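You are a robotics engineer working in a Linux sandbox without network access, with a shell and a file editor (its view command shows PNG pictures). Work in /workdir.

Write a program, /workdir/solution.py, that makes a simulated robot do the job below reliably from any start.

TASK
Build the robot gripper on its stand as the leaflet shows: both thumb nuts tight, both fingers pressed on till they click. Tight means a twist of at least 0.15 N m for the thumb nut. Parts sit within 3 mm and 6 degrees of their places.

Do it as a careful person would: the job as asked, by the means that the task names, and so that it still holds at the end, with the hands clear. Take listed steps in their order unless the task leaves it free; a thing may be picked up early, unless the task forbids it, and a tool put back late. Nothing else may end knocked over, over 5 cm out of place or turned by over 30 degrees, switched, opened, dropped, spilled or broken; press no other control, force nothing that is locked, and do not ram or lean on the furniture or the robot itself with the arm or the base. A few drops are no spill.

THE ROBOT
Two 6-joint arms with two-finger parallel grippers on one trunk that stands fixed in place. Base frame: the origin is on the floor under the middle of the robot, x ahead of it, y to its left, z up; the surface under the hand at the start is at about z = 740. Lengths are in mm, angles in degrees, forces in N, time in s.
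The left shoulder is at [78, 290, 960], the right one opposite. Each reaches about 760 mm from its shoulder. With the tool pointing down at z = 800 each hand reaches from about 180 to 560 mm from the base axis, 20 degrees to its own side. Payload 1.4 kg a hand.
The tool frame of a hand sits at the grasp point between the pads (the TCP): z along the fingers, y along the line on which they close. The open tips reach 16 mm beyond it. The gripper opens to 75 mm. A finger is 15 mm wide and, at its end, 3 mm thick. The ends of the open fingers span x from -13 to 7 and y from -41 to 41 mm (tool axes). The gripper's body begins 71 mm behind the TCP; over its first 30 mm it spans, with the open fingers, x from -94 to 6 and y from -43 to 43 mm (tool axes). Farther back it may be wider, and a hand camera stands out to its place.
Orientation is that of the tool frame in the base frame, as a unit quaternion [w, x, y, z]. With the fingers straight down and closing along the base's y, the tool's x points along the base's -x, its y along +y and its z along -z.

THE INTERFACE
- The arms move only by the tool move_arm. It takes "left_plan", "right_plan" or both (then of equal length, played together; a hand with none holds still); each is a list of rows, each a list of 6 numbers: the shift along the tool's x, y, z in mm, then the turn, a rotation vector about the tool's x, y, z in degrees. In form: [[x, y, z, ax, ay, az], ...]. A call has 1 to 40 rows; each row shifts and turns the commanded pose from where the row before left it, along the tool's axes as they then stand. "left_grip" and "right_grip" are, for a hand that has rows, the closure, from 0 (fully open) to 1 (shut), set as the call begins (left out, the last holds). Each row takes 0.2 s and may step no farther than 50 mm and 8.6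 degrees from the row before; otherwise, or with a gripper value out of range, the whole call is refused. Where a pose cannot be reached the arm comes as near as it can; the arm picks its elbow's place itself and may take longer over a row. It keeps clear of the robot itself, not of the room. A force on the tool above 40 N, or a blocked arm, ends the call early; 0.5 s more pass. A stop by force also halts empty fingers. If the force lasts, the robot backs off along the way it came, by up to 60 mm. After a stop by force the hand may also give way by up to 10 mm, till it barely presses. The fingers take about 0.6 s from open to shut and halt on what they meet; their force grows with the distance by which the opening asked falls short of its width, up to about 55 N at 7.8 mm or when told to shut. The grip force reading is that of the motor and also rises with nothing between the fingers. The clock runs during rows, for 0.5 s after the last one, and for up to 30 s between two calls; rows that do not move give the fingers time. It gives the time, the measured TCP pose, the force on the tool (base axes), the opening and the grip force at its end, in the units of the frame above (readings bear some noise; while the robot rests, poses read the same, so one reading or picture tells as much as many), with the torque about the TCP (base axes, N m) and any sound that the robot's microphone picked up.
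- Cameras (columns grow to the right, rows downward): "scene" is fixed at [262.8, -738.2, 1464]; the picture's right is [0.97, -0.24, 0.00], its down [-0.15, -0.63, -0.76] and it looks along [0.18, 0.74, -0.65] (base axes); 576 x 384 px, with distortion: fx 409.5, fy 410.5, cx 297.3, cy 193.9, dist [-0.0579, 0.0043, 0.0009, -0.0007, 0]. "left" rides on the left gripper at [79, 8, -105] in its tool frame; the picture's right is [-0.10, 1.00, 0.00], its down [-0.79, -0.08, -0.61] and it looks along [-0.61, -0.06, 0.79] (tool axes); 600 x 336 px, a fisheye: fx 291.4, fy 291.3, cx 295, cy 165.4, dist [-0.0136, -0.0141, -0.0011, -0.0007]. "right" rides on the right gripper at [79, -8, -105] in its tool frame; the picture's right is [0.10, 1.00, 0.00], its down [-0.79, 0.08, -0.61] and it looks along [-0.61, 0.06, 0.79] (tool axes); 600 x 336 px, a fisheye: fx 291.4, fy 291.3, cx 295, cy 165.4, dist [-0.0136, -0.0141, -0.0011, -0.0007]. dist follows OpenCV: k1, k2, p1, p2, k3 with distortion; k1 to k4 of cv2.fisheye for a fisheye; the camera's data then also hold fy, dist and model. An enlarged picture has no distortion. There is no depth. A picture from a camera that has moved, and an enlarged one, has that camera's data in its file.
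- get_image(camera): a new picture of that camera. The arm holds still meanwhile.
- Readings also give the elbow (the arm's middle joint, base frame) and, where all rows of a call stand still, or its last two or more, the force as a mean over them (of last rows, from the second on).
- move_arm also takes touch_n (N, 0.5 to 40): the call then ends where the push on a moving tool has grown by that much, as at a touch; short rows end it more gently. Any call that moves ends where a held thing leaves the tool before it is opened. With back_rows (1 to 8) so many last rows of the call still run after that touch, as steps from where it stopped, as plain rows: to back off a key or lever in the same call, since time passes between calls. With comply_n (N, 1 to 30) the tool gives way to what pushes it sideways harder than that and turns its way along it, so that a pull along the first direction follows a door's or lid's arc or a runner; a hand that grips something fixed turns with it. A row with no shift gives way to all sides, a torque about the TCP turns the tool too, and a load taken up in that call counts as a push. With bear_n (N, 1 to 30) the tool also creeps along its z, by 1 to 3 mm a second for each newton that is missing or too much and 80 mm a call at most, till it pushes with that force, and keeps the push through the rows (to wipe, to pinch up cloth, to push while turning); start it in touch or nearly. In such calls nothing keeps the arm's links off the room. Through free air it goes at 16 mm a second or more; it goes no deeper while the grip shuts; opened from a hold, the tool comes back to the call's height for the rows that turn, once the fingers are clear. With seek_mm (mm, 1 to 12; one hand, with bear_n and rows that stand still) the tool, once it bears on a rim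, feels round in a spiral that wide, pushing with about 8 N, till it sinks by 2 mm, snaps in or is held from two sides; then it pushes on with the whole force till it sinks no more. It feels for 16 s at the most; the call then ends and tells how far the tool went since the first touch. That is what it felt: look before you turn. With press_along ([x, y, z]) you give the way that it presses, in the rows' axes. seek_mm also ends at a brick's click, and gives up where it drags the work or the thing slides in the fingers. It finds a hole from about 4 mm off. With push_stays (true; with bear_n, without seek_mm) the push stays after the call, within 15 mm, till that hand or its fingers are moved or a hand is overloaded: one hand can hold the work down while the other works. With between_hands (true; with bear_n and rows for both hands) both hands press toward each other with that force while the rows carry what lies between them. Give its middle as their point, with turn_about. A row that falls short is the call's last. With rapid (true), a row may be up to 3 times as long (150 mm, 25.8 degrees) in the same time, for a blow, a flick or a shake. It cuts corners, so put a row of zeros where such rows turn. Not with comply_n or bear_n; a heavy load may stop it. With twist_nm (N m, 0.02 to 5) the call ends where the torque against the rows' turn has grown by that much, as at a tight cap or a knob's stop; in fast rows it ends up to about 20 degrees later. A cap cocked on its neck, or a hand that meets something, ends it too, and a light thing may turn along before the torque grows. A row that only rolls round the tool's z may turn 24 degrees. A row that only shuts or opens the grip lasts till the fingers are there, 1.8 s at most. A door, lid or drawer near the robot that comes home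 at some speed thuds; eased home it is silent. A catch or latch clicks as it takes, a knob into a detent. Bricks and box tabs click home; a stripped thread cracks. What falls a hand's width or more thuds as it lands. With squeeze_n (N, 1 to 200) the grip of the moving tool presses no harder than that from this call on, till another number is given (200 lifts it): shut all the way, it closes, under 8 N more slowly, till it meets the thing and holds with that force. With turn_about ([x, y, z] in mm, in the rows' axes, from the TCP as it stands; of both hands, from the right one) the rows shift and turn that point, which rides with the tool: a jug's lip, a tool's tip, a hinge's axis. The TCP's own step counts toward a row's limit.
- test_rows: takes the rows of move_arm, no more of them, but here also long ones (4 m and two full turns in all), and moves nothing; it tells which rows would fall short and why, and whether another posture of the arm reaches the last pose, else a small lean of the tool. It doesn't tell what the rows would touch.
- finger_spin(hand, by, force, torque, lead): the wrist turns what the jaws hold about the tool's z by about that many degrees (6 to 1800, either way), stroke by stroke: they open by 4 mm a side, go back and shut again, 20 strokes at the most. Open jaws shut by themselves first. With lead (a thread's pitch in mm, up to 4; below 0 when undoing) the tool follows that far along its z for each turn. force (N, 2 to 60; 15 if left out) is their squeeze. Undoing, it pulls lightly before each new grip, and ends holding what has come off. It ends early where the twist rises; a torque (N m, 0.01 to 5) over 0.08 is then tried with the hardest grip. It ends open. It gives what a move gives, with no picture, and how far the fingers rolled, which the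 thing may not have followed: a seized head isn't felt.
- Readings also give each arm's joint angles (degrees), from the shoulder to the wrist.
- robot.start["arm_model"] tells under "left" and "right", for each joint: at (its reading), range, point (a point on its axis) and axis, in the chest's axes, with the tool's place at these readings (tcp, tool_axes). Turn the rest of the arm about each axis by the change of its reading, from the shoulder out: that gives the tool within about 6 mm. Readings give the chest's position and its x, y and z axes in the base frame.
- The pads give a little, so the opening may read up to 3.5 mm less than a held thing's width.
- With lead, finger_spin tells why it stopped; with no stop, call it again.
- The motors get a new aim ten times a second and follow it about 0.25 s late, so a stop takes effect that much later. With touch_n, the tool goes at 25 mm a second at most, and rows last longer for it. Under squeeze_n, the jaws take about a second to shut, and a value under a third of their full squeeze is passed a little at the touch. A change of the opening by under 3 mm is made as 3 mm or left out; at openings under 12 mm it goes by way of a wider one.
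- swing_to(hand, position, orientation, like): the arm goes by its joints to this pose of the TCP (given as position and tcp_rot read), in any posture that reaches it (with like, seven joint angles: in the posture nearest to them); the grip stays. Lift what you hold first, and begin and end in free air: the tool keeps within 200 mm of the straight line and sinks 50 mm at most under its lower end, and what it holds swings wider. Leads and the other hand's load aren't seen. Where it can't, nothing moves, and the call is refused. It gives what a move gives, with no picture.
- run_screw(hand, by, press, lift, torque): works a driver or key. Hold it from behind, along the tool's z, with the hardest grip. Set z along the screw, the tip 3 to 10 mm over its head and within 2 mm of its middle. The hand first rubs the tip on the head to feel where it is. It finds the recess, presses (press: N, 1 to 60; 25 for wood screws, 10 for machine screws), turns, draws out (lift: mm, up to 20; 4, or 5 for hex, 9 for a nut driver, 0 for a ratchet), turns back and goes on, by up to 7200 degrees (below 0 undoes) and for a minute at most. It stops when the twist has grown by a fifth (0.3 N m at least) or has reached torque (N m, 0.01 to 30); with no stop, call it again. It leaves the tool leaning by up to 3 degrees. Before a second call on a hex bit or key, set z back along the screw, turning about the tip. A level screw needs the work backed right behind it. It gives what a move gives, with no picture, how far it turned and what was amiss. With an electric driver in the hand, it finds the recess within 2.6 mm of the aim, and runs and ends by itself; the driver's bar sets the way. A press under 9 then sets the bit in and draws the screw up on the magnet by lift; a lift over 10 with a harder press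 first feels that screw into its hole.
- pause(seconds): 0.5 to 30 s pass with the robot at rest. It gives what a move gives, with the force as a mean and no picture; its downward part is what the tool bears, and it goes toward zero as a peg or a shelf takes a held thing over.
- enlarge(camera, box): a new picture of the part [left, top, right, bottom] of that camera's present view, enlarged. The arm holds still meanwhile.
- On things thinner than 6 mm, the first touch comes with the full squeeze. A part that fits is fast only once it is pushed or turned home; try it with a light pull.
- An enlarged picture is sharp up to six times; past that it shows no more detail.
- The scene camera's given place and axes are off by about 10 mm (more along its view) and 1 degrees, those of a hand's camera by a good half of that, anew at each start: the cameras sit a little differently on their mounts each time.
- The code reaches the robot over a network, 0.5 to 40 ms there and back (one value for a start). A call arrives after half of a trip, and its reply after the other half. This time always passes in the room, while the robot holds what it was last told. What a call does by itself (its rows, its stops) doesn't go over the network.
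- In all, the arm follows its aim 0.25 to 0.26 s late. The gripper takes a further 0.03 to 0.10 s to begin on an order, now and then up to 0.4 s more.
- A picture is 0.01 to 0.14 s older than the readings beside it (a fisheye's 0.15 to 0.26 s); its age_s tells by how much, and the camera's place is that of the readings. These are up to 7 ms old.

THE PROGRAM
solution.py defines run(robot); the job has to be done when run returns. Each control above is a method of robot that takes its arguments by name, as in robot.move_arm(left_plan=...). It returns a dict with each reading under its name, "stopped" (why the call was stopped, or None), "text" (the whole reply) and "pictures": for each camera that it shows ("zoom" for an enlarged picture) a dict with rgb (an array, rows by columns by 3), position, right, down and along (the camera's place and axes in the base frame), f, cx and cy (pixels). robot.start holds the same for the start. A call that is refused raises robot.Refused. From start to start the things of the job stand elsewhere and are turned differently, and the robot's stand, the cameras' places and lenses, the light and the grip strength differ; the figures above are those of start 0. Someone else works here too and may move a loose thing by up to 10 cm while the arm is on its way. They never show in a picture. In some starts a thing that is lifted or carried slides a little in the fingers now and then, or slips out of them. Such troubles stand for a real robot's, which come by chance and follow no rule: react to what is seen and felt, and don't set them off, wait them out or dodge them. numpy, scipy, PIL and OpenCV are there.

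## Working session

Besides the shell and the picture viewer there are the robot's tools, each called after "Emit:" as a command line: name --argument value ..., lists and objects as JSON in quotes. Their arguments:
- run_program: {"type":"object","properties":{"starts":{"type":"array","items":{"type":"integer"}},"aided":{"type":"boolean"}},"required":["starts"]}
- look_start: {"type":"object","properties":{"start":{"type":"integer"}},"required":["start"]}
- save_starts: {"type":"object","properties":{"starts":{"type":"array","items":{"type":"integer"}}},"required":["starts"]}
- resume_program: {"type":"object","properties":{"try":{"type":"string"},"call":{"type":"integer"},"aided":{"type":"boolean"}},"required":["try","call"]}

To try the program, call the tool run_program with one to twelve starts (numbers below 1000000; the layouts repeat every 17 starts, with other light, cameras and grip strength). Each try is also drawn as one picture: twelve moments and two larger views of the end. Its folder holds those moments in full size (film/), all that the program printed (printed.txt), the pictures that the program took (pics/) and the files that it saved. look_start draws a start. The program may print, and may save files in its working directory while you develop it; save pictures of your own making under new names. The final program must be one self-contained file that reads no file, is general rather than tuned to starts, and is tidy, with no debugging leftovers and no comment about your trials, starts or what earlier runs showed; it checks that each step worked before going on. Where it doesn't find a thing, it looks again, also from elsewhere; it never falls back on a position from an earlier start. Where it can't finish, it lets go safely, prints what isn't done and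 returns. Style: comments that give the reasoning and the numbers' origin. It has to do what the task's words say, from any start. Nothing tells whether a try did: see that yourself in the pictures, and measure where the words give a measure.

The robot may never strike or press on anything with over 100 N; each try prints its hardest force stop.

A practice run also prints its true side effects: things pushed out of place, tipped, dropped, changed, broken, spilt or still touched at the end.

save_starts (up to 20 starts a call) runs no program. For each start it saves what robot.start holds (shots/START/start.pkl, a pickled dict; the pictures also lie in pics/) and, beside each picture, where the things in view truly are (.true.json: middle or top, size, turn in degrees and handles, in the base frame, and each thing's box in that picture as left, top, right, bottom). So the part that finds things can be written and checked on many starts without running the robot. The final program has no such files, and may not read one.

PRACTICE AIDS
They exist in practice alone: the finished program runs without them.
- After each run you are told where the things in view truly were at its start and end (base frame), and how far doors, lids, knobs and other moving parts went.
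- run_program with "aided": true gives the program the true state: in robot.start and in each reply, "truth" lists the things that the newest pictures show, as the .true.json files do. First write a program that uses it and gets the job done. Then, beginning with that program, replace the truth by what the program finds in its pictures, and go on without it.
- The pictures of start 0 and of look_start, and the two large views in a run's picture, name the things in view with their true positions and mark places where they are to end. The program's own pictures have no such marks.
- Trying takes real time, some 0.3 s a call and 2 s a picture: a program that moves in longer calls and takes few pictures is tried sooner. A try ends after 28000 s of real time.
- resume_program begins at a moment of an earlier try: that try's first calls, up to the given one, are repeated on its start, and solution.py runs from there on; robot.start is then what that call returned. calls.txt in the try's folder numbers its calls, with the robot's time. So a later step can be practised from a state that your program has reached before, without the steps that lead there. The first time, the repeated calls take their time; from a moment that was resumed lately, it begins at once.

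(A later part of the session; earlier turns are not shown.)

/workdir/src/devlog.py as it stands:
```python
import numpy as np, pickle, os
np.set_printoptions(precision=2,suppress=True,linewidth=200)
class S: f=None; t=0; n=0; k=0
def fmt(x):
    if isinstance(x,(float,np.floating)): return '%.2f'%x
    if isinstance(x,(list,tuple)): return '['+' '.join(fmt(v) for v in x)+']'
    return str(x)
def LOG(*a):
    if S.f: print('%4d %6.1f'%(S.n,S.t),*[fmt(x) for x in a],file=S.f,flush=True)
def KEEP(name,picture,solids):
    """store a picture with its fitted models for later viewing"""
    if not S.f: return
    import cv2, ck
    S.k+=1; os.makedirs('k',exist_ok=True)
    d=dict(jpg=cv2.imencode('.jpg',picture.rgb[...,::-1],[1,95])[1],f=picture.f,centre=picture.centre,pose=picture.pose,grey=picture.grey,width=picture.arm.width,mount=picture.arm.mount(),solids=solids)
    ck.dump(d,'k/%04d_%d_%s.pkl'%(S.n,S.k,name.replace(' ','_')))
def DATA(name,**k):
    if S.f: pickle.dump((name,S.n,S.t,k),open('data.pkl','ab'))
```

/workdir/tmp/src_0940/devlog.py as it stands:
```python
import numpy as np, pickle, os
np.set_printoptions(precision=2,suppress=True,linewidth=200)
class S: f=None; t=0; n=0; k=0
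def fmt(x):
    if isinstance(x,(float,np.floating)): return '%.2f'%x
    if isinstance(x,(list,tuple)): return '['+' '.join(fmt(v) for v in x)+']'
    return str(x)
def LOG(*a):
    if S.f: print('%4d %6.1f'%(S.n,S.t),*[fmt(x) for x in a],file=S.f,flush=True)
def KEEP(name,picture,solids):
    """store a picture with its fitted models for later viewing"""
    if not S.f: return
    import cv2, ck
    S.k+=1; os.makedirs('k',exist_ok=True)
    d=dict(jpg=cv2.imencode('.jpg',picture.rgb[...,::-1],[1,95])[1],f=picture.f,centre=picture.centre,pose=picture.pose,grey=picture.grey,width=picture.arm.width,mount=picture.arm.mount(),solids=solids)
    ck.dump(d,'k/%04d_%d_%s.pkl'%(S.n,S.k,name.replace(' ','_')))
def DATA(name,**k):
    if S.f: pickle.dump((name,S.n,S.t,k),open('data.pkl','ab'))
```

```bash
cd /workdir; cat src/d_shapes.py; cat src/e_arm.py
```

```text
from c_chain import *
from functools import lru_cache


# ----------------------------------------------------------------------------------------------
# The kit. All sizes are in mm and were measured by fitting these shapes to enlarged pictures.
# A part's frame has its origin in the middle of its underside, as it sits in the finished gripper.
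# The stand's frame: x to the robot's right, y away from the robot, z up.
# ----------------------------------------------------------------------------------------------

STUDS = (-61.0, 61.0)
FEET = 2.0  # the stand's plate, and with it its frame, lies this high over the table

STAND = Model(
    [block(74.8, 44.8, (0, 5.8), "navy"), Rod(0, 0, 25.5, 5.8, 27, "steel"),
     block(71.9, 27.9, (27, 33.9), "steel"), block(68.4, 24.45, (33.9, 36.1), "steel"),
     block(68.4, 24.45, (36.1, 37.6), "steel", taper=1.6),
     Rod(0, 0, 19, 37.6, 47.6, "steel"), Rod(32, 0, 10.85, 37.6, 45.4, "black"),
     block((-36.17, -27.83), 20.4, (37.6, 48.3), "black"),
     block(11.55, (-69.55, -46.45), (30.2, 44.2), "steel"), block(11.55, (-69.55, -25), (26.45, 30.2), "steel")]
    + [Rod(x, y, 4.7, 5.8, 9.1, "steel") for x in (-64, 64) for y in (-35, 35)]
    + [rod for x in STUDS for rod in (Rod(x, 0, 2.91, 37.6, 102.7, "steel"), Rod(x, 0, 2.91, 102.7, 113.9, "bright"),
                                      Rod(x, 0, 2.91, 113.9, 115.3, "bright", top=1.95))],
    [Rod(0, 0, 15.5, 37.6, 47.6), Rod(32, 0, 8.5, 37.6, 45.4), block((-33.55, -30.45), 17.6, (37.6, 48.3)),
     block(7.8, (-65.8, -50.2), (30.2, 44.2))])

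# The wooden holder of board and mast, with the board's slot at its origin; the cover's wooden rest.
HOLDER = Model([block((-20.4, 70.5), 26.2, (0, 5), "wood"), block(6.8, 24.3, (5, 17.6), "wood"),
                block((37.9, 64.1), 13.1, (5, 17.6), "wood")])
REST = Model([block(55, 25, (0, 4), "wood", drawn=False)]
             + [block(x, 25, (4, 18), "wood", drawn=False) for x in ((-55, -45), (45, 55))])

# The leaflet: an A3 card that leans back by 30 degrees over a foot. Its origin is at its lower edge.
EASEL = Hull([(x, y, z) for x in (-210, 210) for y, z in ((0, 0), (0, 3), (148, 260), (185, 0))])


class Kind:
    """A kind of part.

    period: it looks and fits the same after this turn about its z axis (0: it is round).
    grips: (axis on which the jaws close, width, point between their tips, how poor a hold it is).
    rests: the ways it can lie on the table, as rotations.
    key: the tint by which it stands out in a picture; "grey" ones do so only by their edges.
    """

    def __init__(self, name, count, key, model, period, grips, rests, pattern=None):
        self.name, self.count, self.key, self.model, self.period, self.grips = name, count, key, model, period, grips
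        self.mass = 0.02
        self.members = [(self, model, np.eye(4))]  # what is found when this shape is
        self.pattern = pattern or period or 360.0  # the turn after which its picture repeats
        self.turns = np.array([pose(rot_z(a)) for a in np.arange(0, 360, period or 15.0)])
        self.rests = [pose(R, (0, 0, -(model.skin() @ R.T)[:, 2].min())) for R in rests]


X, Y, Z = np.eye(3)
UP, OVER = np.eye(3), rot_x(180)

MOTOR = Kind("motor", 1, "black", Model(
    [Rod(0, 0, 15, 0, 30.6, "steel"), Rod(0, 0, 15, 30.6, 42.3, "black"), Rod(0, 0, 3, 42.3, 56.8, "steel"),
     Rod(0, 0, 3, 56.8, 58, "steel", top=2)]),
    0, [(Y, 30, (0, 0, 31), 0), (Y, 30, (0, 0, 23), 1)], [UP, rot_y(90)])

CAPACITOR = Kind("capacitor", 1, "blue", Model([Rod(0, 0, 8, 0, 29.6, "blue"), Rod(0, 0, 6.5, 29, 29.7, "bright")]),
                 0, [(Y, 16, (0, 0, 21), 0), (Y, 16, (0, 0, 25), 2)], [UP, rot_y(90), OVER])

BOARD = Kind("driver board", 1, "green", Model([block(1.05, 17, (0, 36), "green"), block(3.95, 9, (15.6, 30.4), "black")]),
             180, [(X, 8, (0, 0, 25), 0), (X, 8, (0, 0, 30), 1), (Y, 34, (0, 0, 27), 1)], [rot_y(90), rot_y(90) @ rot_y(10)])

SHELL = Kind("shell", 1, "grey", Model([block(72, 28, (0, 46), "cream")], [block(69, 25, (-1, 47))]),
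             180, [(Y, 56, (0, 0, 34), 0), (Y, 56, (-20, 0, 36), 2), (Y, 56, (20, 0, 36), 2), (Z, 46, (0, 16, 23), 3),
                   (X, 3, (70.5, 0, 36), 4), (X, 3, (-70.5, 0, 36), 4)],
             [UP, rot_x(90)])

DECK = Kind("deck", 1, "grey", Model(
    [block(72, 28, (0, 6), "slate"), block(72, (24.7, 28), (6, 16.6), "slate"), block(72, (-28, -24.7), (6, 16.6), "slate"),
     block((24, 72), 10.9, (6, 16.6), "slate"), block((-72, -24), 10.9, (6, 16.6), "slate")],
    [Rod(x, 0, 3.55, 0, 16.6) for x in STUDS] + [Rod(0, 0, 4.9, 0, 6)]),
    180, [(Y, 56, (0, 0, 11.5), 0), (Z, 16.6, (0, 22, 8.3), 3), (Z, 16.6, (0, -22, 8.3), 3)],
    [UP, OVER, rot_x(90)])

PINION = Kind("pinion", 1, "brass", Model(
    [Rod(0, 0, 11.1, 0, 9, "brass"), Rod(0, 0, 7, 9, 20, "brass")]
    + [Hull(apply(pose(rot_z(a)), [(r, s * w, z) for r, w in ((10.8, 1.27), (13.75, 0.6)) for s in (-1, 1) for z in (0, 9)]),
            "brass") for a in range(0, 360, 18)], [Rod(0, 0, 3.33, 0, 20)]),
    0, [(Y, 14, (0, 0, 19.5), 0), (Y, 14, (0, 0, 21.5), 2)], [UP, OVER, rot_y(90), rot_y(110)], pattern=18.0)

RACK = Kind("rack", 2, "grey", Model(
    [block(41, (-6.25, 3.8), (0, 10), "steel"), block((-13.5, 2.5), (-4.5, 3.3), (10, 22), "steel"),
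     block((-11.4, 0.4), (-4.5, 3.3), (22, 32.8), "steel"), block((-11.4, 0.4), (-4.5, 3.3), (32.8, 34), "steel", taper=1.2)]
    + [Hull([(x + s * w, y, z) for y, w in ((3.5, 1.5), (6.4, 0.5)) for s in (-1, 1) for z in (0, 10)], "steel")
       for x in -35 + 3.92 * np.arange(20)]),
    360, [(Y, 8, (-5.5, -0.6, 21), 0), (X, 16, (-5.5, -0.6, 20.5), 0.5), (Y, 8, (-5.5, -0.6, 28), 1), (Z, 10, (12, -1, 5), 3)],
    [UP, rot_x(90), rot_x(-95)])

COVER = Kind("cover", 1, "grey", Model(
    [block(72, 28, (0, 5.8), "steel")],
    [Rod(x, 0, 3.6, 0, 5.8) for x in STUDS] + [Rod(0, 0, 8.4, 0, 5.8), block((1, 51), (13.2, 23.6), (0, 5.8)),
                                               block((-51, -1), (-23.6, -13.2), (0, 5.8))]),
    180, [(Y, 56, (0, 0, 4), 0), (Z, 5.8, (-14, 20, 2.9), 3), (Z, 5.8, (14, -20, 2.9), 3)],
    [UP, OVER])

NUT = Kind("thumb nut", 2, "brass", Model([Rod(0, 0, 7, 0, 7, "brass"), Rod(0, 0, 10.9, 7, 18, "brass")], [Rod(0, 0, 3.28, 0, 18)]),
           0, [(Y, 22, (0, 0, 12), 0)], [UP, OVER, rot_y(90), rot_y(60)])

FINGER = Kind("finger", 2, "orange", Model(
    [block(8.93, 17.85, (0, 17.3), "orange"), block(4.46, (0.47, 16.45), (17.3, 64.5), "orange"),
     block(4.46, (0.47, 16.45), (64.5, 66), "orange", taper=1.45)],
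    [block(6.3, (-14.5, -5.8), (0, 13))]),
    360, [(Y, 16, (0, 8.5, 34), 0), (Y, 16, (0, 8.5, 50), 1), (Y, 36, (0, 0, 11), 1), (X, 9, (0, 8.5, 50), 1),
          (X, 9, (0, 8.5, 32), 1), (X, 18, (0, 0, 11), 0), (Z, 66, (0, 8.5, 33), 3), (Y, 16, (0, 8.5, 60), 3)],
    [rot_y(95.3), rot_y(-95.3), UP, rot_x(-91.7), rot_x(111)])

PAD = Kind("finger pad", 2, "black", Model(
    [block(7.7, 11.35, (0, 22.8), "black"), block(6.9, 10.5, (22.8, 23.4), "black", drawn=False),
     block(7.55, 11.2, (23.4, 25.6), "black")], [block(5.1, 8.6, (0, 22.8))]),
    180, [(X, 16, (0, 0, 16), 0), (Y, 23, (0, 0, 16), 0), (X, 16, (0, 0, 13), 1), (Y, 23, (0, 0, 13), 1)],
    [UP, OVER, rot_y(90), rot_x(90)])

MAST = Kind("mast", 1, "grey", Model([block(7, 7, (0, 58.5), "steel"), block(7, 7, (58.5, 60), "steel", taper=1.5)]),
            90, [(Y, 14, (0, 0, 48), 0), (Y, 14, (0, 0, 54), 1), (Y, 14, (0, 0, 36), 1)], [UP, rot_y(90)])

CAMERA = Kind("camera", 1, "black", Model(
    [block(21, 11.9, (0, 8.9), "black"), block(20.75, 11.5, (8.9, 23.6), "black")]
    + [Rod(x, 0, 6.05, 23.6, 25.6, "bright") for x in (-12, 12)],
    [block(7.6, 7.6, (0, 8.9))] + [Rod(x, 0, 4.35, 25.4, 25.6) for x in (-12, 12)]),
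    180, [(Y, 24, (0, 0, 14), 0), (X, 42, (0, 0, 14), 0), (Y, 24, (0, 0, 11.5), 1), (X, 42, (0, 0, 11.5), 1)],
    [UP, OVER, rot_x(90), rot_y(90)])

# Masses in kg, from the arm's sag under the heavier parts; the others weigh too little to matter.
MOTOR.mass, SHELL.mass, DECK.mass, COVER.mass = 0.12, 0.06, 0.18, 0.11

KINDS = [MOTOR, CAPACITOR, BOARD, SHELL, DECK, PINION, RACK, COVER, NUT, FINGER, PAD, MAST, CAMERA]

# Board, mast and cover are laid out on wooden fixtures, and are looked for together with these.
HELD_UP = [(BOARD, BOARD.model, shift(0, 0, 5.7)), (MAST, MAST.model, shift(51, 0, 5.7))]
FULL_HOLDER = Kind("holder", 0, "wood", Model(HOLDER.pieces + [
    Hull(apply(T, piece.corners), piece.tint) for _, model, T in HELD_UP for piece in model.pieces]), 360, [], [UP])
FULL_HOLDER.members = HELD_UP + [(None, HOLDER, np.eye(4))]
FULL_REST = Kind("rest", 0, "grey", COVER.model, 180, [], [])
FULL_REST.rests, FULL_REST.members = [shift(0, 0, 18)], [(COVER, COVER.model, np.eye(4)), (None, REST, shift(0, 0, -18))]

HOLDER_SET, REST_SET = {HOLDER, BOARD.model, MAST.model}, {REST, COVER.model}

# How the kit is laid out: the fingers lie on a side and all else stands upright.
LAID_OUT = [(kind, kind.rests[:2 if kind is FINGER else 1]) for kind in KINDS + [FULL_HOLDER, FULL_REST]
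            if kind not in (BOARD, MAST, COVER)]
ANY_WAY = ([(kind, kind.rests) for kind in KINDS + [FULL_HOLDER, FULL_REST]]
           + [(BOARD, [shift(0, 0, 5.7)]), (MAST, [shift(0, 0, 5.7)])])


# ----------------------------------------------------------------------------------------------
# The robot's hand, in the tool frame, measured in the same way from the other hand's camera.
# ----------------------------------------------------------------------------------------------

OPEN = 75.0
PINCH = np.array([0.5, 0.0, 9.0])  # the middle of the jaws' last 14 mm, where they hold a small part

# Sections through a jaw: z, the x of its slanted back edge, its inner face at front and back, its
# outer face. The last three count from the tips' inner faces.
JAW_SECTIONS = [(16, -5.45, 0, -0.3, 2.8), (-10.7, -30, 1.88, 0.94, 7.5), (-47, -60.9, 4.43, 2.69, 22.8),
                (-53, -94, 4.8, 2.5, 23), (-60, -94, 4.8, 2.5, 23)]


def jaw_pieces(width, sides=(-1, 1)):
    rings = [[(6.5, front, z), (back, rear, z), (6.5, outer, z), (back, outer, z)]
             for z, back, front, rear, outer in JAW_SECTIONS]
    return [Hull([(x, s * (width / 2 + y), z) for x, y, z in a + b], "jaw", drawn=k < 2)
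            for s in sides for k, (a, b) in enumerate(zip(rings, rings[1:]))]


ONE_JAW = Model(jaw_pieces(0, sides=(1,)))
PALM = Model([block((-88, 2), 45, (-76, -54), drawn=False), block((-90, -15), 29, (-200, -76), drawn=False)])
CAMERA_BOOM = Model([block((70, 104), 25, (-131, -96)), block((-15, 70), 12, (-118, -102))])


@lru_cache(maxsize=64)
def hand_model(width):
    """The hand as a picture shows it, at an opening in mm."""
    return Model(jaw_pieces(width) + PALM.pieces)
from d_shapes import *


# ----------------------------------------------------------------------------------------------
# One arm: its readings, its errors, and moves that allow for the friction in its joints.
# ----------------------------------------------------------------------------------------------

# A joint follows only once its aim leads it by a dead band. Degrees, from slow moves both ways all
# over the workspace: a fixed part, and a part for each 300 mm of the hand's lever about the joint.
BAND = np.array([0.37, 0.05, 0.30, 0.60, 0.70, 0.58])
BAND_PER_LOAD = np.array([0.0, 0.92, 0.50, 0.90, 0.30, 0.0])
SAG = np.array([0.0, -0.08, -0.18, 0.0, 0.0, 0.0])  # where the middle of the band lies, for each 300 mm
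STIFFNESS = np.radians([80.0, 80.0, 80.0, 10.0, 10.0, 10.0]) * 1000  # N mm for each degree of lead

# What sets the true pose apart from the read one, with usual values and their spread: the joints'
# zeros (6), their sag under the hand's weight (6), their play (6), the camera's seat on the hand (6),
# and the shift (3) and tilt (2) of the arm's foot.
USUAL_ERRORS = np.r_[0, 0, -0.5, 0, 0, 0, 0, 0.42, 0.49, 1.13, 1.84, 0, -0.19, -0.05, -0.02, -0.05, -0.12, -0.12,
                     np.zeros(6), 2.77, -0.43, -2.37, 0, -0.86]
ERROR_SPREAD = np.r_[0.45, 0.2, 0.25, 2.7, 1.5, 2.2, 0.01, 0.1, 0.15, 0.2, 0.4, 0.01, np.full(6, 0.03),
                     4, 4, 9, 0.45, 0.45, 0.45, 1.3, 1.3, 1.3, 0.22, 0.22]

# The robot stops a hand that comes near its own body. These balls on the hand (x, y, z, radius) and
# this corner of the shoulder beam (x, lowest z, highest z) match what test_rows tells, to about 12 mm.
GUARD_BALLS = np.array([(-22, 32, -46, 34), (-22, -32, -46, 34), (-73, 0, -149, 46), (79, 0, -125, 15), (0, 0, 0, 6)], float)
GUARD_BEAM = 171, 800, 864
UPPER_ARM_RADIUS = 54


class Halt(Exception):
    """A step can't go on as planned."""


class Arm:
    def __init__(self, robot, side):
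        self.robot, self.side = robot, side
        self.told = Chain(robot.start["arm_model"][side], np.array(robot.start["chest position"], float))
        # The readings are best for a hand that hangs 330 mm before its shoulder, whatever the zeros are.
        hanging = pose(rot_y(180), self.told.foot * [1, 1, 0] + [330, 0, 900])
        self.drift = self.told.jacobian(self.told.joints(hanging))[:3]
        self.errors = USUAL_ERRORS.copy()
        self.forget_fix()
        self.lens = robot.start["pictures"][side]
        self.trim = np.zeros((2, 6))  # what the dead bands lately came to beyond BAND, backward and forward
        self.kick = np.tile([0.12, 0, 0, -0.1, -0.05, 0], (2, 1))  # the same for short pulses
        self.opening = OPEN  # as ordered
        self.greys = []  # the middling colour of each wide picture, which is the table's
        self.held, self.span = None, 0.0  # (thing, its pose in the tool frame), and its width there
        self.lost_aim = True  # the commanded pose is known only roughly until the next swing_to
        self.snapped = False  # whether the microphone has caught a snap
        self.take(robot.start)
        self.aim = self.read.copy()
        self.told_mount = inv(self.told.tool(self.read)) @ camera_pose(self.lens)

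    def take(self, reply):
        """Merge the joint readings (good to 0.04 degrees) with the pose reading (0.15 mm, 0.05 degrees)."""
        q = np.array(reply[self.side + "_joint angles"], float)[JOINTS]
        told = pose(Rotation.from_quat(np.roll(reply[self.side + "_tcp_rot"], -1)).as_matrix(),
                    reply[self.side + "_position"])
        T, weight = self.told.tool(q), np.repeat([0.04 / 0.15, 0.04 / 0.05], 3)
        J = self.told.jacobian(q) * weight[:, None]
        miss = np.r_[told[:3, 3] - T[:3, 3], turn_of(told[:3, :3] @ T[:3, :3].T)] * weight
        self.read = q + np.linalg.solve(J.T @ J + np.eye(6), J.T @ miss)
        self.width = float(reply[self.side + "_width"])
        self.force = np.array(reply[self.side + "_contact_force"], float)
        self.moment = np.array(reply[self.side + "_moment"], float)
        self.reply = reply
        self.snapped = self.snapped or "snap" in reply.get("text", "")

    # The true pose ---------------------------------------------------------------------------

    def true_chain(self, errors):
        return self.told.as_built(errors[24:27] - self.drift @ errors[:6], errors[27:])

    def forget_fix(self):
        """Close pictures correct the chain for one place and posture; go back to the one for all places."""
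        self.chain, self.fixed = self.true_chain(self.errors), False

    def loads(self, q):
        """The lever of the hand's weight about each joint, in units of 300 mm."""
        places, turns = self.told.links(q)
        weight = places[3] + 55 * turns[3][..., 2]
        levers = [np.sum((weight - p) * turns[0][..., 0], -1) for p in places[:3]]
        nod = -self.chain.sign * np.cross(turns[1][..., 0], weight - places[3])[..., 2]
        return np.stack([0 * nod] + levers + [nod, 0 * nod], -1) / 300

    def band(self, q):
        return BAND + BAND_PER_LOAD * np.abs(self.loads(q))

    def lift(self, q):
        """The lead that bears the part in hand, which the robot's own controller knows nothing of."""
        weight = self.held[0].kind.mass * 9.81 if self.held else 0.0
        return np.degrees(self.told.jacobian(q)[2]) * weight / STIFFNESS

    def at_rest(self):
        """The aims that lie in the middle of the dead bands."""
        return self.read + SAG * self.loads(self.read) + self.lift(self.read)

    def slack(self):
        """Where each joint stands in its play, from -1 to 1."""
        return np.clip((self.aim - self.read) / (0.7 * self.band(self.read)), -1, 1)

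    def bias(self, q, slack, errors=None):
        errors = self.errors if errors is None else errors
        return errors[:6] + errors[6:12] * self.loads(q) + errors[12:18] * slack

    def joints(self):
        return self.read + self.bias(self.read, self.slack())

    def tool(self):
        return self.chain.tool(self.joints())

    def mount(self, errors=None):
        return self.told_mount @ delta((self.errors if errors is None else errors)[18:24])

    def camera(self):
        return self.tool() @ self.mount()

    def margin(self, q):
        """Degrees from true joint angles to the limits, which hold for the read ones; 3 mm to the
        robot's guard count as a degree."""
        read = q - self.errors[:6]
        (shoulder, elbow, _, wrist), turns = self.told.links(np.nan_to_num(read))
        balls = wrist[..., None, :] + (self.told.hand + GUARD_BALLS[:, :3]) @ np.swapaxes(turns[3], -1, -2)
        front, low, high = GUARD_BEAM
        beam = np.hypot(np.maximum(balls[..., 0] - front, 0), np.maximum(np.abs(balls[..., 2] - (low + high) / 2) - (high - low) / 2, 0))
        to, along = balls - shoulder[..., None, :], unit(elbow - shoulder)[..., None, :]
        upper = norm(to - np.maximum((to * along).sum(-1), -60)[..., None] * along) - UPPER_ARM_RADIUS
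        return np.minimum(self.chain.margin(read), ((np.minimum(beam, upper) - GUARD_BALLS[:, 3]).min(-1) - 8) / 3)

    # Moves -----------------------------------------------------------------------------------

    def send(self, aims, opening=None, **options):
        """Play commanded joint angles, a row for each; steps that are too long for a row are split.
        Tells whether the call ran to its end."""
        rows, before, longest = [], self.aim, 3 if options.get("rapid") else 1
        was = self.aim, self.read  # dev
        for aim in aims:
            for count in range(1, 60):
                tools = self.told.tool(np.linspace(before, aim, count + 1))
                steps = np.array([delta_of(inv(a) @ b) for a, b in zip(tools, tools[1:])])
                if norm(steps[:, :3]).max() < 49 * longest and norm(steps[:, 3:]).max() < 8.5 * longest:
                    break
            rows += steps.tolist()
            before = aim
        if opening is not None:
            self.opening = float(np.clip(opening, 0, OPEN))
        for first in range(0, len(rows), 40):
            order = {self.side + "_plan": rows[first:first + 40], self.side + "_grip": 1 - self.opening / OPEN}
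            self.take(self.robot.move_arm(**order, **options))
            if self.reply["stopped"] or "out of reach" in self.reply["text"]:
                self.aim, self.lost_aim = self.read.copy(), True
                return False
        self.aim = np.array(before, float)
        DATA('send', side=self.side, was=was, aims=aims, read=self.read, band=self.band(self.read), loads=self.loads(self.read), held=self.held and self.held[0].kind.name, trim=self.trim, force=self.force)  # dev
        return True

    def lead(self, path):
        """The aims under which the true joints follow a path: each moving joint is led by its dead
        band, and one that has nothing to do keeps its aim. Also gives each joint's last direction."""
        start = self.joints()
        path = np.vstack([start, path])
        moving = np.ptp(path, axis=0) > 0.025
        aims, way, now = [], np.zeros(6), self.aim - start
        for before, q in zip(path, path[1:]):
            way = np.where(moving & (np.abs(q - before) > 0.004), np.sign(q - before), way)
            band = self.band(q) + np.where(way > 0, self.trim[1], self.trim[0])
            aims.append(np.where(way != 0, q - self.bias(q, way) + way * band + self.lift(q), start + now))
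        return np.array(aims), way

    def follow(self, path, opening=None, rest=1, free=True, **options):
        """Move along true joint angles, and stand still for rest rows. In free air, what the joints
        fall short by goes into the dead bands for the next move."""
        aims, way = self.lead(path)
        done = self.send(np.vstack([aims, np.tile(aims[-1], (rest, 1))]), opening, **options)
        DATA('follow', goal=path[-1], got=self.joints(), way=way, free=free, rest=rest, J=self.chain.jacobian(self.joints()))  # dev
        if done and free and rest:
            short = np.clip((path[-1] - self.joints()) * way, -0.5, 0.5)
            self.trim = np.clip(self.trim + 0.35 * short * [way < 0, way > 0], -0.5, 0.5)
        return done

    def paced(self, corners, step=42.0):
        """A joint path through corners, at step mm a row, easing off toward its end."""
        corners = np.vstack([self.joints(), corners])
        fine = np.vstack([np.linspace(a, b, 12, endpoint=False) for a, b in zip(corners, corners[1:])] + [corners[-1]])
        tools = self.chain.tool(fine)
        turned = np.degrees(norm((tools[1:, :3, :3] - tools[:-1, :3, :3]).reshape(-1, 9)) / np.sqrt(2))
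        along = np.r_[0, np.cumsum(np.maximum(norm(np.diff(tools[:, :3, 3], axis=0)), 5.6 * turned) + 1e-6)]
        marks, pace = [along[-1]], min(step, 3.0)
        while marks[-1] > 1.3 * pace:
            marks.append(marks[-1] - pace)
            pace = min(step, 2.4 * pace)
        return np.array([np.interp(marks[::-1], along, angle) for angle in fine.T]).T

    def straight(self, goal, start=None):
        """Joint angles along the straight line to a tool pose, 6 mm apart at most."""
        start = self.tool() if start is None else start
        change = turn_of(goal[:3, :3] @ start[:3, :3].T)
        shares = np.linspace(0, 1, int(max(norm(goal[:3, 3] - start[:3, 3]) / 6, norm(change) / 3)) + 2)[1:]
        path = self.chain.joints(poses(np.array([turn(s * change) for s in shares]) @ start[:3, :3],
                                       start[:3, 3] + np.outer(shares, goal[:3, 3] - start[:3, 3])))
        if self.margin(path).min() < 0.5:
            raise Halt("out of the %s arm's reach" % self.side)
        return path

    def glide(self, goal, step=14.0, opening=None, **options):
        return self.follow(self.paced(self.straight(goal), step), opening, **options)

    def nudge(self, point, miss, tolerance):
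        """Make up for a small miss (shift of a point, turn) with as few joints as will do, since each
        adds an error of its own. A joint that is led steadily sticks and then jumps by half a degree, so
        it gets a pulse instead; afterwards all aims rest in the middle of their dead bands."""
        J, miss = self.chain.jacobian(self.joints(), point) / tolerance[:, None], miss / tolerance
        cost, step = miss @ miss, None
        for mask in range(1, 64):
            used = (mask >> np.arange(6)) % 2 == 1
            tried = np.zeros(6)
            tried[used] = np.linalg.solve(J[:, used].T @ J[:, used] + 0.02 * np.eye(used.sum()), J[:, used].T @ miss)
            left = np.sum((J @ tried - miss) ** 2) + np.sum((J * used * (0.04 + 0.15 * np.abs(tried))) ** 2)
            if left < cost:
                cost, step = left, tried
        if step is None:
            return False
        way, before = np.sign(step), self.joints()
        rest = self.at_rest()
        pulse = rest + way * (self.band(self.read) + np.where(way > 0, self.kick[1], self.kick[0])) + step / 0.75
        self.send([pulse, pulse, rest + step])
        short = np.clip((step - self.joints() + before) * way, -0.3, 0.3)
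        self.kick = np.clip(self.kick + 0.8 * short * [way < 0, way > 0], -0.6, 1.0)
        LOG('   nudge', step, self.joints() - before)  # dev
        return True

    def push(self, point, force, rows=4):
        """Lead the joints so far that the hand pushes with a force (N, base axes) at a point."""
        torque = np.degrees(self.chain.jacobian(self.joints(), point)[:3].T @ force)
        aim = self.read + torque / STIFFNESS + np.tanh(torque / STIFFNESS / 0.3) * self.band(self.read)
        return self.send(np.vstack([np.linspace(self.aim, aim, rows + 1)[1:], aim, aim]))

    def relax(self, rows=1, opening=None):
        """Take the lead off all joints, so that the hand bears on nothing."""
        return self.send(np.linspace(self.aim, self.at_rest(), rows + 1)[1:], opening)

    def wait(self, rows=1, opening=None, **options):
        return self.send(np.tile(self.aim, (rows, 1)), opening, **options)

    def find_aim(self):
        """Rows are steps from the commanded pose, which drifts from the one reckoned here by about 1 mm in
        30 calls, and which a stop leaves unknown. A swing to the very place of the hand fixes it again."""
        aim = self.at_rest()
        T = self.told.tool(aim)
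        try:
            self.take(self.robot.swing_to(hand=self.side, position=T[:3, 3].tolist(),
                                          orientation=np.roll(Rotation.from_matrix(T[:3, :3]).as_quat(), 1).tolist(),
                                          like=np.insert(aim, 2, 0).tolist()))
        except self.robot.Refused:
            return
        if not self.reply["stopped"]:
            self.aim, self.lost_aim = aim, False

    # Pictures --------------------------------------------------------------------------------

    def pixel(self, point):
        """Where a point (camera frame) lies in the plain fisheye picture."""
        angle = np.arctan2(norm(point[..., :2]), point[..., 2])
        bent = angle * (1 + sum(k * angle ** (2 * i + 2) for i, k in enumerate(self.lens["dist"])))
        return self.lens["f"] * bent[..., None] * unit(point[..., :2]) + [self.lens["cx"], self.lens["cy"]]

    def picture(self, centre, radius):
        """An enlarged picture of a ball round centre (base frame), with the state of the arm."""
        seen = apply(inv(self.camera()), centre)
        size = np.array(self.lens["rgb"].shape[1::-1])
        half = np.clip(self.lens["f"] * np.arctan(radius / norm(seen)), 50, size[1] / 2)  # 50: sixfold
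        middle = np.clip(self.pixel(seen), half, size - half)
        box = np.r_[middle - half, middle + half].round().astype(int).tolist()
        picture = Picture(self.robot.enlarge(camera=self.side, box=box)["pictures"]["zoom"])
        picture.arm, picture.read, picture.slack = self, self.read.copy(), self.slack()
        picture.pose, picture.hand = self.camera(), (hand_model(round(self.width, 1)), inv(self.mount()))
        if radius >= 100 or not self.greys:
            self.greys.append(np.median(picture.logs[::4, ::4].reshape(-1, 3), 0))
        picture.grey = np.median(self.greys, 0)
        return picture
```

```bash
cd /workdir; cat src/a_geom.py src/b_fit.py
```

```text
import cv2
import numpy as np
from scipy.spatial import ConvexHull
from scipy.spatial.transform import Rotation

cv2.setNumThreads(1)
from devlog import LOG, KEEP, DATA, S  # dev


# ----------------------------------------------------------------------------------------------
# Poses: 4 x 4 matrices, in mm. Small changes are six numbers: a shift (mm) and a turn (degrees).
# ----------------------------------------------------------------------------------------------

def turn(vector):
    """Rotation matrix of a rotation vector in degrees."""
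    return cv2.Rodrigues(np.radians(np.asarray(vector, float)))[0]


def turn_of(matrix):
    """Rotation vector in degrees of a rotation matrix."""
    m = matrix
    v = np.array([m[2, 1] - m[1, 2], m[0, 2] - m[2, 0], m[1, 0] - m[0, 1]]) / 2
    sin, cos = np.sqrt(v @ v), (m[0, 0] + m[1, 1] + m[2, 2] - 1) / 2
    if cos < -0.9:
        return Rotation.from_matrix(m[:3, :3]).as_rotvec(degrees=True)
    return np.degrees(v * (np.arctan2(sin, cos) / sin if sin > 1e-9 else 1.0))


def rot_x(degrees):
    return turn([degrees, 0, 0])


def rot_y(degrees):
    return turn([0, degrees, 0])


def rot_z(degrees):
    return turn([0, 0, degrees])


def pose(rotation=None, place=(0, 0, 0)):
    out = np.eye(4)
    if rotation is not None:
        out[:3, :3] = rotation
    out[:3, 3] = place
    return out


def shift(x=0.0, y=0.0, z=0.0):
    return pose(None, (x, y, z))


def inv(T):
    return pose(T[:3, :3].T, -T[:3, :3].T @ T[:3, 3])


def delta(six):
    return pose(turn(six[3:6]), six[:3])


def about(point, six):
    """A small change whose turn is about a point."""
    R = turn(six[3:6])
    return pose(R, point + six[:3] - R @ point)


def delta_of(T):
    return np.concatenate([T[:3, 3], turn_of(T)])


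def apply(T, points):
    return np.asarray(points, float) @ T[:3, :3].T + T[:3, 3]


def norm(v):
    return np.sqrt(np.sum(np.square(v), axis=-1))


def unit(v):
    return v / np.maximum(norm(v), 1e-12)[..., None]


def wrap(degrees, period=360.0):
    return (degrees + period / 2) % period - period / 2


def heading(T):
    """Direction of a frame's x axis in the ground plane, in degrees."""
    return np.degrees(np.arctan2(T[1, 0], T[0, 0]))


def lean(T):
    """Angle of a frame's z axis from the upright, in degrees."""
    return np.degrees(np.arccos(np.clip(T[2, 2], -1, 1)))


# ----------------------------------------------------------------------------------------------
# Solid models: unions of convex pieces, less convex holes.
# ----------------------------------------------------------------------------------------------

EDGE_STEP = 0.7  # mm between the points that stand for an edge


class Hull:
    """A convex piece given by its corners."""

    def __init__(self, corners, tint=None, drawn=True):
        self.corners, self.tint, self.drawn = np.array(corners, float), tint, drawn
        self.hull = ConvexHull(self.corners)
        planes = self.hull.equations
        self.planes = planes[np.unique(planes.round(5), axis=0, return_index=True)[1]]

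    def depth(self, points):
        """How far points lie outside (below 0: inside)."""
        return (points @ self.planes[:, :3].T + self.planes[:, 3]).max(-1)

    def span(self, eye, rays):
        """Where the lines eye + t * ray enter and leave the piece."""
        slope = self.planes[:, :3] @ rays.T
        slope[np.abs(slope) < 1e-12] = 1e-12
        t = -(self.planes[:, :3] @ eye + self.planes[:, 3])[:, None] / slope
        return np.where(slope < 0, t, -1e9).max(0), np.where(slope > 0, t, 1e9).min(0)

    def edges(self):
        hull = self.hull
        for i, face in enumerate(hull.simplices):
            for k, j in enumerate(hull.neighbors[i]):
                if j > i and hull.equations[i, :3] @ hull.equations[j, :3] < 0.98:
                    a, b = self.corners[np.delete(face, k)]
                    n = max(1, int(norm(b - a) / EDGE_STEP))
                    yield a + np.outer((np.arange(n) + 0.5) / n, b - a), np.tile(unit(b - a), (n, 1))

    def outline(self, eye):
        return []

    def skin(self, step):
        for a, b, c in self.corners[self.hull.simplices]:
            n = int(max(norm(b - a), norm(c - a), norm(c - b)) / step) + 1
            i, j = np.array([(i, j) for i in range(n + 1) for j in range(n + 1 - i)]).T[:, :, None] / n
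            yield a + i * (b - a) + j * (c - a)


class Rod:
    """An upright cylinder, or a cone's stump where a top radius is given."""

    def __init__(self, x, y, radius, z0, z1, tint=None, top=None, drawn=True):
        self.xy, self.z0, self.z1, self.tint, self.drawn = np.array([x, y], float), z0, z1, tint, drawn
        self.r0, self.r1 = radius, radius if top is None else top
        self.corners = np.vstack([self.ring(self.r0, z0, 12)[0], self.ring(self.r1, z1, 12)[0]])

    def ring(self, radius, z, n):
        a = np.arange(n) * 2 * np.pi / n
        return (np.c_[self.xy + radius * np.c_[np.cos(a), np.sin(a)], np.full(n, z)],
                np.c_[-np.sin(a), np.cos(a), np.zeros(n)])

    def radius(self, z):
        return self.r0 + (self.r1 - self.r0) * (z - self.z0) / (self.z1 - self.z0)

    def depth(self, points):
        z = points[..., 2]
        return np.maximum(norm(points[..., :2] - self.xy) - self.radius(z), np.maximum(self.z0 - z, z - self.z1))

    def span(self, eye, rays):
        e, flat = eye[:2] - self.xy, rays[:, :2]
        a = np.maximum((flat * flat).sum(1), 1e-12)
        mid = -(flat @ e) / a
        square = mid * mid - (e @ e - min(self.r0, self.r1) ** 2) / a
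        half = np.where(square > 0, np.sqrt(np.abs(square)), -1.0)
        dz = np.where(np.abs(rays[:, 2]) < 1e-12, 1e-12, rays[:, 2])
        ta, tb = (self.z0 - eye[2]) / dz, (self.z1 - eye[2]) / dz
        return np.maximum(mid - half, np.minimum(ta, tb)), np.minimum(mid + half, np.maximum(ta, tb))

    def edges(self):
        for radius, z in ((self.r0, self.z0), (self.r1, self.z1)):
            yield self.ring(radius, z, 4 * max(3, int(np.pi * radius / EDGE_STEP / 2)))

    def outline(self, eye):
        """The two lines along which the line of sight grazes the side."""
        e = eye[:2] - self.xy
        far = norm(e)
        if far <= self.r0 or self.r0 != self.r1:
            return []
        n = max(1, int((self.z1 - self.z0) / EDGE_STEP))
        z = self.z0 + (np.arange(n) + 0.5) * (self.z1 - self.z0) / n
        angles = np.arctan2(e[1], e[0]) + np.array([-1, 1]) * np.arccos(self.r0 / far)
        return [(np.c_[np.tile(self.xy + self.r0 * np.array([np.cos(a), np.sin(a)]), (n, 1)), z],
                 np.tile([0.0, 0.0, 1.0], (n, 1))) for a in angles]

    def skin(self, step):
        for z in np.linspace(self.z0, self.z1, int((self.z1 - self.z0) / step) + 2):
            for radius in np.arange(self.radius(z), 0, -step)[:None if z in (self.z0, self.z1) else 1]:
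                yield self.ring(radius, z, int(2 * np.pi * radius / step) + 3)[0]


def block(x, y, z, tint=None, taper=0.0, drawn=True):
    """A box over the three ranges (one number: plus and minus that); taper draws its top face in."""
    (x0, x1), (y0, y1) = [(-r, r) if np.isscalar(r) else r for r in (x, y)]
    return Hull([(a, b, h) for h, d in ((z[0], 0.0), (z[1], taper))
                 for a in (x0 + d, x1 - d) for b in (y0 + d, y1 - d)], tint, drawn)


class Model:
    """The shape of a thing, with the creases and outlines that a picture would show."""

    def __init__(self, pieces, holes=()):
        self.pieces, self.holes = list(pieces), list(holes)
        self.corners = np.vstack([p.corners for p in self.pieces])
        self.low, self.high = self.corners.min(0), self.corners.max(0)
        self.middle = (self.low + self.high) / 2
        self.radius = norm(self.corners - self.middle).max()
        self.cuts = [[h for h in self.holes if (h.corners.min(0) < p.corners.max(0)).all()
                      and (h.corners.max(0) > p.corners.min(0)).all()] for p in self.pieces]
        self._creases = self._skin = None

    def depth(self, points):
        return np.min([piece.depth(points) for piece in self.pieces], 0)

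    def skin(self):
        """Points all over the surface, no more than about 3 mm apart."""
        if self._skin is None:
            points = np.vstack([p for piece in self.pieces for p in piece.skin(2.0)])
            points = points[self.depth(points) > -0.5]
            for hole in self.holes:
                points = points[hole.depth(points) > 0.01]
            outward = np.argsort(-norm(points - self.middle))
            self._skin = points[outward][np.unique(np.floor(points[outward] / 2.5), axis=0, return_index=True)[1]]
        return self._skin

    def piece_at(self, points):
        """Index of the piece that holds each point, or -1."""
        index = np.full(points.shape[:-1], -1)
        for i, piece in enumerate(self.pieces):
            index[piece.depth(points) < 0] = i
        for hole in self.holes:
            index[hole.depth(points) < 0] = -1
        return index

    def creases(self):
        """Points and directions of the pieces' edges, less those buried or lying in a plain face."""
        if self._creases is None:
            found = [e for p in self.pieces + self.holes if p.drawn for e in p.edges()]
            points, along = (np.vstack(v) for v in zip(*found))
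            side = unit(np.cross(along, [0.31, 0.57, 0.76]))
            angle = np.arange(16)[:, None, None] * np.pi / 8 + 0.01
            ring = self.piece_at(points + 0.1 * (np.cos(angle) * side + np.sin(angle) * np.cross(along, side)))
            filled = (ring >= 0).sum(0)
            names = [p.tint for p in self.pieces]
            tint = np.array([names.index(n) for n in names])[ring]
            mixed = np.where(ring >= 0, tint, -1).max(0) != np.where(ring >= 0, tint, 999).min(0)
            keep = (filled > 0) & (filled < 16) & ((filled != 8) | mixed)
            self._creases = points[keep], along[keep]
        return self._creases

    def lines(self, eye):
        found = [self.creases()] + [o for p in self.pieces if p.drawn for o in p.outline(eye)]
        return (np.vstack(v) for v in zip(*found))

    def hit(self, eye, rays):
        """For lines eye + t * ray: t at the first solid met (inf: none), and that piece's index."""
        first, which = np.full(len(rays), np.inf), np.full(len(rays), -1)
        to = self.middle - eye
        near = np.flatnonzero((rays @ to) ** 2 > (to @ to - self.radius ** 2) * (rays * rays).sum(1))
        if len(near):
            rays, best, index = rays[near], first[near], which[near]
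            gaps = {id(h): h.span(eye, rays) for h in self.holes}
            for i, (piece, cuts) in enumerate(zip(self.pieces, self.cuts)):
                enter, leave = piece.span(eye, rays)
                for hole in cuts + cuts[:-1]:
                    a, b = gaps[id(hole)]
                    enter = np.where((a <= enter) & (b > enter), b, enter)
                met = (leave > enter + 1e-4) & (enter < best) & (leave > 0)
                best[met], index[met] = enter[met], i
            first[near], which[near] = best, index
        return first, which
from a_geom import *
from functools import cached_property


# ----------------------------------------------------------------------------------------------
# Pictures, and the fitting of models to their edges.
# ----------------------------------------------------------------------------------------------

# Brightness, strength of colour and hue (degrees) against the table's grey: the ranges that take in
# about nine tenths of the pixels of each material, in light and in shade.
ANY = (-999, 999)
TINTS = {"orange": (ANY, (0.5, 9), (-20, 12)), "brass": (ANY, (0.6, 9), (12, 30)), "wood": (ANY, (0.3, 1.7), (4, 24)),
         "green": (ANY, (0.3, 9), (28, 140)), "blue": (ANY, (0.4, 9), (155, 205)), "navy": (ANY, (0.4, 9), (155, 205)),
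         "black": ((-9, -0.7), (0, 0.9), ANY), "steel": ((-1.6, 9), (0, 0.5), ANY), "slate": ((-1.8, 0), (0, 0.25), ANY),
         "cream": ((-1, 9), (0, 0.35), ANY), "bright": ((-1.2, 9), (0, 0.35), ANY), "white": ((0.25, 9), (0, 0.35), ANY),
         "glare": ((0.4, 9), ANY, ANY), "table": ((-0.75, 0.22), (0, 0.2), ANY)}


class Picture:
    """An enlarged picture, which is a plain pinhole view. Its frame: x right, y down, z along."""

    def __init__(self, data):
        self.rgb = np.asarray(data["rgb"])
        self.f, self.centre = float(data["f"]), np.array([data["cx"], data["cy"]], float)
        self.size = np.array(self.rgb.shape[1::-1])
        self.told = camera_pose(data)
        self.grey = None  # the bare table's colour, as this camera shows it

    def pixels(self, points):
        return self.f * points[..., :2] / np.maximum(points[..., 2:], 1.0) + self.centre

    def rays(self, pixels):
        flat = (np.asarray(pixels, float) - self.centre) / self.f
        return np.concatenate([flat, np.ones(flat.shape[:-1] + (1,))], -1)

    def holds(self, pixels, margin=3):
        return ((pixels >= margin) & (pixels < self.size - 1 - margin)).all(-1)

    @cached_property
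    def slopes(self):
        """Colour gradients, in units of the picture's grain. A logarithm evens out light and shade."""
        image = self.rgb.astype(np.float32)
        image = cv2.GaussianBlur(np.log(image + 0.35 * image.mean() + 4), (0, 0), 0.9)
        dx, dy = cv2.Scharr(image, -1, 1, 0) / 32, cv2.Scharr(image, -1, 0, 1) / 32
        grain = max(float(np.median(np.sqrt((dx * dx + dy * dy).sum(-1)))), 0.004)
        return dx / grain, dy / grain

    @cached_property
    def logs(self):
        """Logarithms of brightness, of red over blue, and of green over both."""
        logs = np.log(cv2.GaussianBlur(self.rgb.astype(np.float32), (0, 0), 1.0) + 6)
        return logs @ np.array([[1, 1, 1], [3, 0, -3], [-1.5, 3, -1.5]], np.float32).T / 3

    @cached_property
    def tints(self):
        """For each tint, the pixels that could have it."""
        light, red, green = np.moveaxis(self.logs - self.grey.astype(np.float32), -1, 0)
        values = light, np.hypot(red, green), (np.degrees(np.arctan2(green, red)) + 90) % 360 - 90
        return {name: np.all([(v >= low) & (v <= high) for v, (low, high) in zip(values, ranges)], 0)
                for name, ranges in TINTS.items()}


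def camera_pose(data):
    axes = np.array([data["right"], data["down"], data["along"]], float).T
    return pose(Rotation.from_matrix(axes).as_matrix(), data["position"])


def sample(image, pixels):
    pixels = pixels.astype(np.float32)
    return cv2.remap(image, pixels[..., 0], pixels[..., 1], cv2.INTER_LINEAR, borderMode=cv2.BORDER_CONSTANT)


def visible_edges(picture, model, T, others=(), spacing=5.0):
    """A model's edge points that the picture shows, about spacing pixels apart, with their normals
    in the picture. T is the model's pose in the camera; others are (model, pose) that may hide it."""
    eye = inv(T)[:3, 3]
    points, along = model.lines(eye)
    seen = apply(T, points)
    pixels = picture.pixels(seen)
    tangent = picture.pixels(seen + EDGE_STEP * along @ T[:3, :3].T) - pixels
    length = norm(tangent)
    marks = np.floor(np.cumsum(np.minimum(length, spacing)) / spacing + 1e-6)
    keep = np.flatnonzero((np.diff(marks, prepend=0) > 0) & picture.holds(pixels) & (seen[:, 2] > 20))
    reach = 1 - 0.4 / norm(seen[keep])
    clear = model.hit(eye, points[keep] - eye)[0] > reach
    for other, where in others:
        back = inv(where)
        clear &= other.hit(back[:3, 3], seen[keep] @ back[:3, :3].T)[0] > reach
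    keep = keep[clear]
    return points[keep], unit(tangent[keep])[:, ::-1] * [1, -1]


def edge_profiles(picture, pixels, normals, reach):
    """Edge strength across each model edge, from -reach to reach pixels."""
    steps = np.arange(-reach - 1, reach + 2)
    tangents = normals[:, ::-1] * [-1, 1]
    line = pixels[:, None] + steps[:, None] * normals[:, None]
    dx, dy = (sum(sample(g, line + s * tangents[:, None]) for s in (-1.7, 0, 1.7)) / 3 for g in picture.slopes)
    nx, ny = (normals[:, i, None, None].astype(np.float32) for i in (0, 1))
    across, slant = norm(dx * nx + dy * ny), norm(dx * ny - dy * nx)
    return across, slant


def edge_marks(picture, pixels, normals, reach):
    """Candidate edges across each model edge: offsets in pixels, and a belief from 0 to 1."""
    across, slant = edge_profiles(picture, pixels, normals, reach)
    before, here, after = across[:, :-2], across[:, 1:-1], across[:, 2:]
    peak = (here > before) & (here >= after)
    offset = np.arange(-reach, reach + 1) + 0.5 * (after - before) / np.maximum(2 * here - before - after, 1e-6) * peak
    strength = np.maximum(here - 2.2 * slant[:, 1:-1] - 1.0, 0)
    belief = peak * strength / (strength + 3.0)
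    best = np.argsort(-belief, 1)[:, :6]
    return np.take_along_axis(offset, best, 1), np.take_along_axis(belief, best, 1)


class Fit:
    """What fit() found: parameters, their covariance, and per term the count of visible edge points
    and the share of them that lie on an edge of the picture."""

    def __init__(self, values, covariance, counts, shares):
        self.values, self.covariance, self.counts, self.shares = values, covariance, counts, shares
        self.spread = np.sqrt(np.diag(covariance))
        self.share = float(np.dot(counts, shares) / max(1, sum(counts)))


def fit(terms, places, spread, reaches=(14, 7, 3), spacing=5.0):
    """Fit parameters so that model edges fall on picture edges.

    terms: (picture, model, what may hide it) each; places(values) gives each term's pose in its
    camera. spread: how far each parameter is expected to lie from zero. Each edge point is drawn to
    all picture edges within its reach by a weight that narrows step by step, so that a wrong
    neighbour does not hold it."""
    spread = np.asarray(spread, float)
    values, prior = np.zeros(len(spread)), np.diag(spread ** -2.0)
    edges, moved = None, 0.0
    for reach in reaches:
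        now = places(values)
        if edges is None or moved > 5:
            edges, moved = [visible_edges(*term[:2], T, term[2], spacing) for term, T in zip(terms, now)], 0.0
        counts = [len(points) for points, _ in edges]
        if not any(counts):
            return Fit(values, np.diag(spread ** 2), counts, [0.0] * len(terms))
        nudged = np.array([places(values + 1e-3 * e) for e in np.eye(len(values))])
        rows, marks = [], []
        for k, ((picture, _, _), (points, normals)) in enumerate(zip(terms, edges)):
            if len(points):
                pixels = picture.pixels(apply(now[k], points))
                others = picture.pixels(np.swapaxes(nudged[:, k, :3, :3] @ points.T + nudged[:, k, :3, 3:], 1, 2))
                rows.append(((others - pixels) * normals).sum(-1).T / 1e-3)
                marks.append(edge_marks(picture, pixels, normals, reach))
        rows, (offsets, beliefs) = np.vstack(rows), (np.vstack(v) for v in zip(*marks))
        step = np.zeros(len(values))
        for width in np.repeat(np.geomspace(reach / 2, max(0.7, reach / 6), 4), 3):
            weight = beliefs * np.exp(-0.5 * ((offsets - (rows @ step)[:, None]) / width) ** 2)
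            total = weight.sum(1)
            aim = (weight * offsets).sum(1) / np.maximum(total, 1e-9)
            # Neighbouring points err alike, so each counts as a tenth of a measurement.
            trust = 0.1 * total / (total + 0.15) / width ** 2
            information = rows.T @ (rows * trust[:, None]) + prior
            step = np.linalg.solve(information, rows.T @ (trust * aim) - prior @ values)
        values, moved = values + step, moved + np.abs(rows @ step).max()
    on_edge = np.minimum(1.5 * (beliefs * np.exp(-0.5 * ((offsets - (rows @ step)[:, None]) / 1.2) ** 2)).max(1), 1)
    shares = [float(s.mean()) if len(s) else 0.0 for s in np.split(on_edge, np.cumsum(counts)[:-1])]
    return Fit(values, np.linalg.inv(information), counts, shares)


def shift_scores(picture, solids, reach, others, coarse):
    """Slide the edges of (model, pose in the camera) pairs over the picture, by up to reach pixels in
    steps of coarse. Gives the edge points, and a map of how many of them meet an edge at each shift."""
    edges = [visible_edges(picture, model, T, [s for s in (*solids, *others) if s[1] is not T], 7.0) for model, T in solids]
    points = np.vstack([apply(T, points) for (points, _), (_, T) in zip(edges, solids)])
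    normals = np.vstack([normals for _, normals in edges])
    maps = direction_maps(picture, coarse)
    r = int(reach / coarse) + 1
    padded = np.pad(maps, ((0, 0), (r, r), (r, r)))
    cells = np.minimum((picture.pixels(points) / coarse).astype(int), np.array(maps.shape[:0:-1]) - 1)
    bins = np.round(np.arctan2(normals[:, 1], normals[:, 0]) / np.pi * len(maps)).astype(int) % len(maps)
    total = np.zeros((2 * r + 1, 2 * r + 1), np.float32)
    for (u, v), b in zip(cells, bins):
        total += padded[b, v:v + 2 * r + 1, u:u + 2 * r + 1]
    return points, total


def best_shift(picture, solids, reach, others=(), coarse=3):
    """The turn about the camera that brings some solids to their best match, and that match from 0 to 1."""
    points, total = shift_scores(picture, solids, reach, others, coarse)
    if len(points) < 8:
        return np.eye(4), 0.0
    cell = np.array(np.unravel_index(total.argmax(), total.shape)[::-1]) - len(total) // 2
    middle = points.mean(0)
    a, b = unit(middle), unit(picture.rays(picture.pixels(middle) + coarse * cell))
    return pose(turn(np.degrees(np.cross(a, b)))), float(total.max() / len(points))


def best_place(views, solids, reach, coarse=4):
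    """The shift in space, up to reach mm each way, at which some solids (base frame) match best in all
    views, and that match. views: (picture, what may hide the solids in it) each."""
    steps = np.linspace(-reach, reach, 37)
    grid = np.stack(np.meshgrid(steps, steps, steps), -1).reshape(len(steps), -1, 3)
    score = -0.03 * norm(grid) / reach
    for picture, others in views:
        back = inv(picture.pose)
        far = norm(apply(back, solids[0][1][:3, 3]))
        points, total = shift_scores(picture, [(m, back @ W) for m, W in solids], 1.5 * reach * picture.f / far, others, coarse)
        if len(points):
            cells = (picture.pixels(points.mean(0) + grid @ picture.pose[:3, :3]) - picture.pixels(points.mean(0))) / coarse
            score += sample(total, cells + len(total) // 2) / (len(points) + 30) / len(views)
    return grid.reshape(-1, 3)[score.argmax()], float(score.max())


def direction_maps(picture, coarse, count=12):
    """For each of count directions, a shrunk map of where the picture has edges that face that way."""
    cache = picture.__dict__.setdefault("_maps", {})
    if coarse not in cache:
        dx, dy = picture.slopes
        xx, yy, xy = (cv2.blur((a * b).sum(-1), (3, 3)) for a, b in ((dx, dx), (dy, dy), (dx, dy)))
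        strength = np.maximum(np.sqrt(np.hypot(xx - yy, 2 * xy)) - 2.0, 0)
        strength /= strength + 3.0
        angle = np.arctan2(2 * xy, xx - yy) / 2
        maps = []
        for k in range(count):
            one = strength * np.maximum(np.cos(2 * (angle - k * np.pi / count)), 0) ** 6
            one = cv2.dilate(one, np.ones((coarse, coarse), np.uint8))[coarse // 2::coarse, coarse // 2::coarse]
            maps.append(cv2.GaussianBlur(one, (0, 0), 0.6))
        cache[coarse] = np.array(maps)
    return cache[coarse]
```

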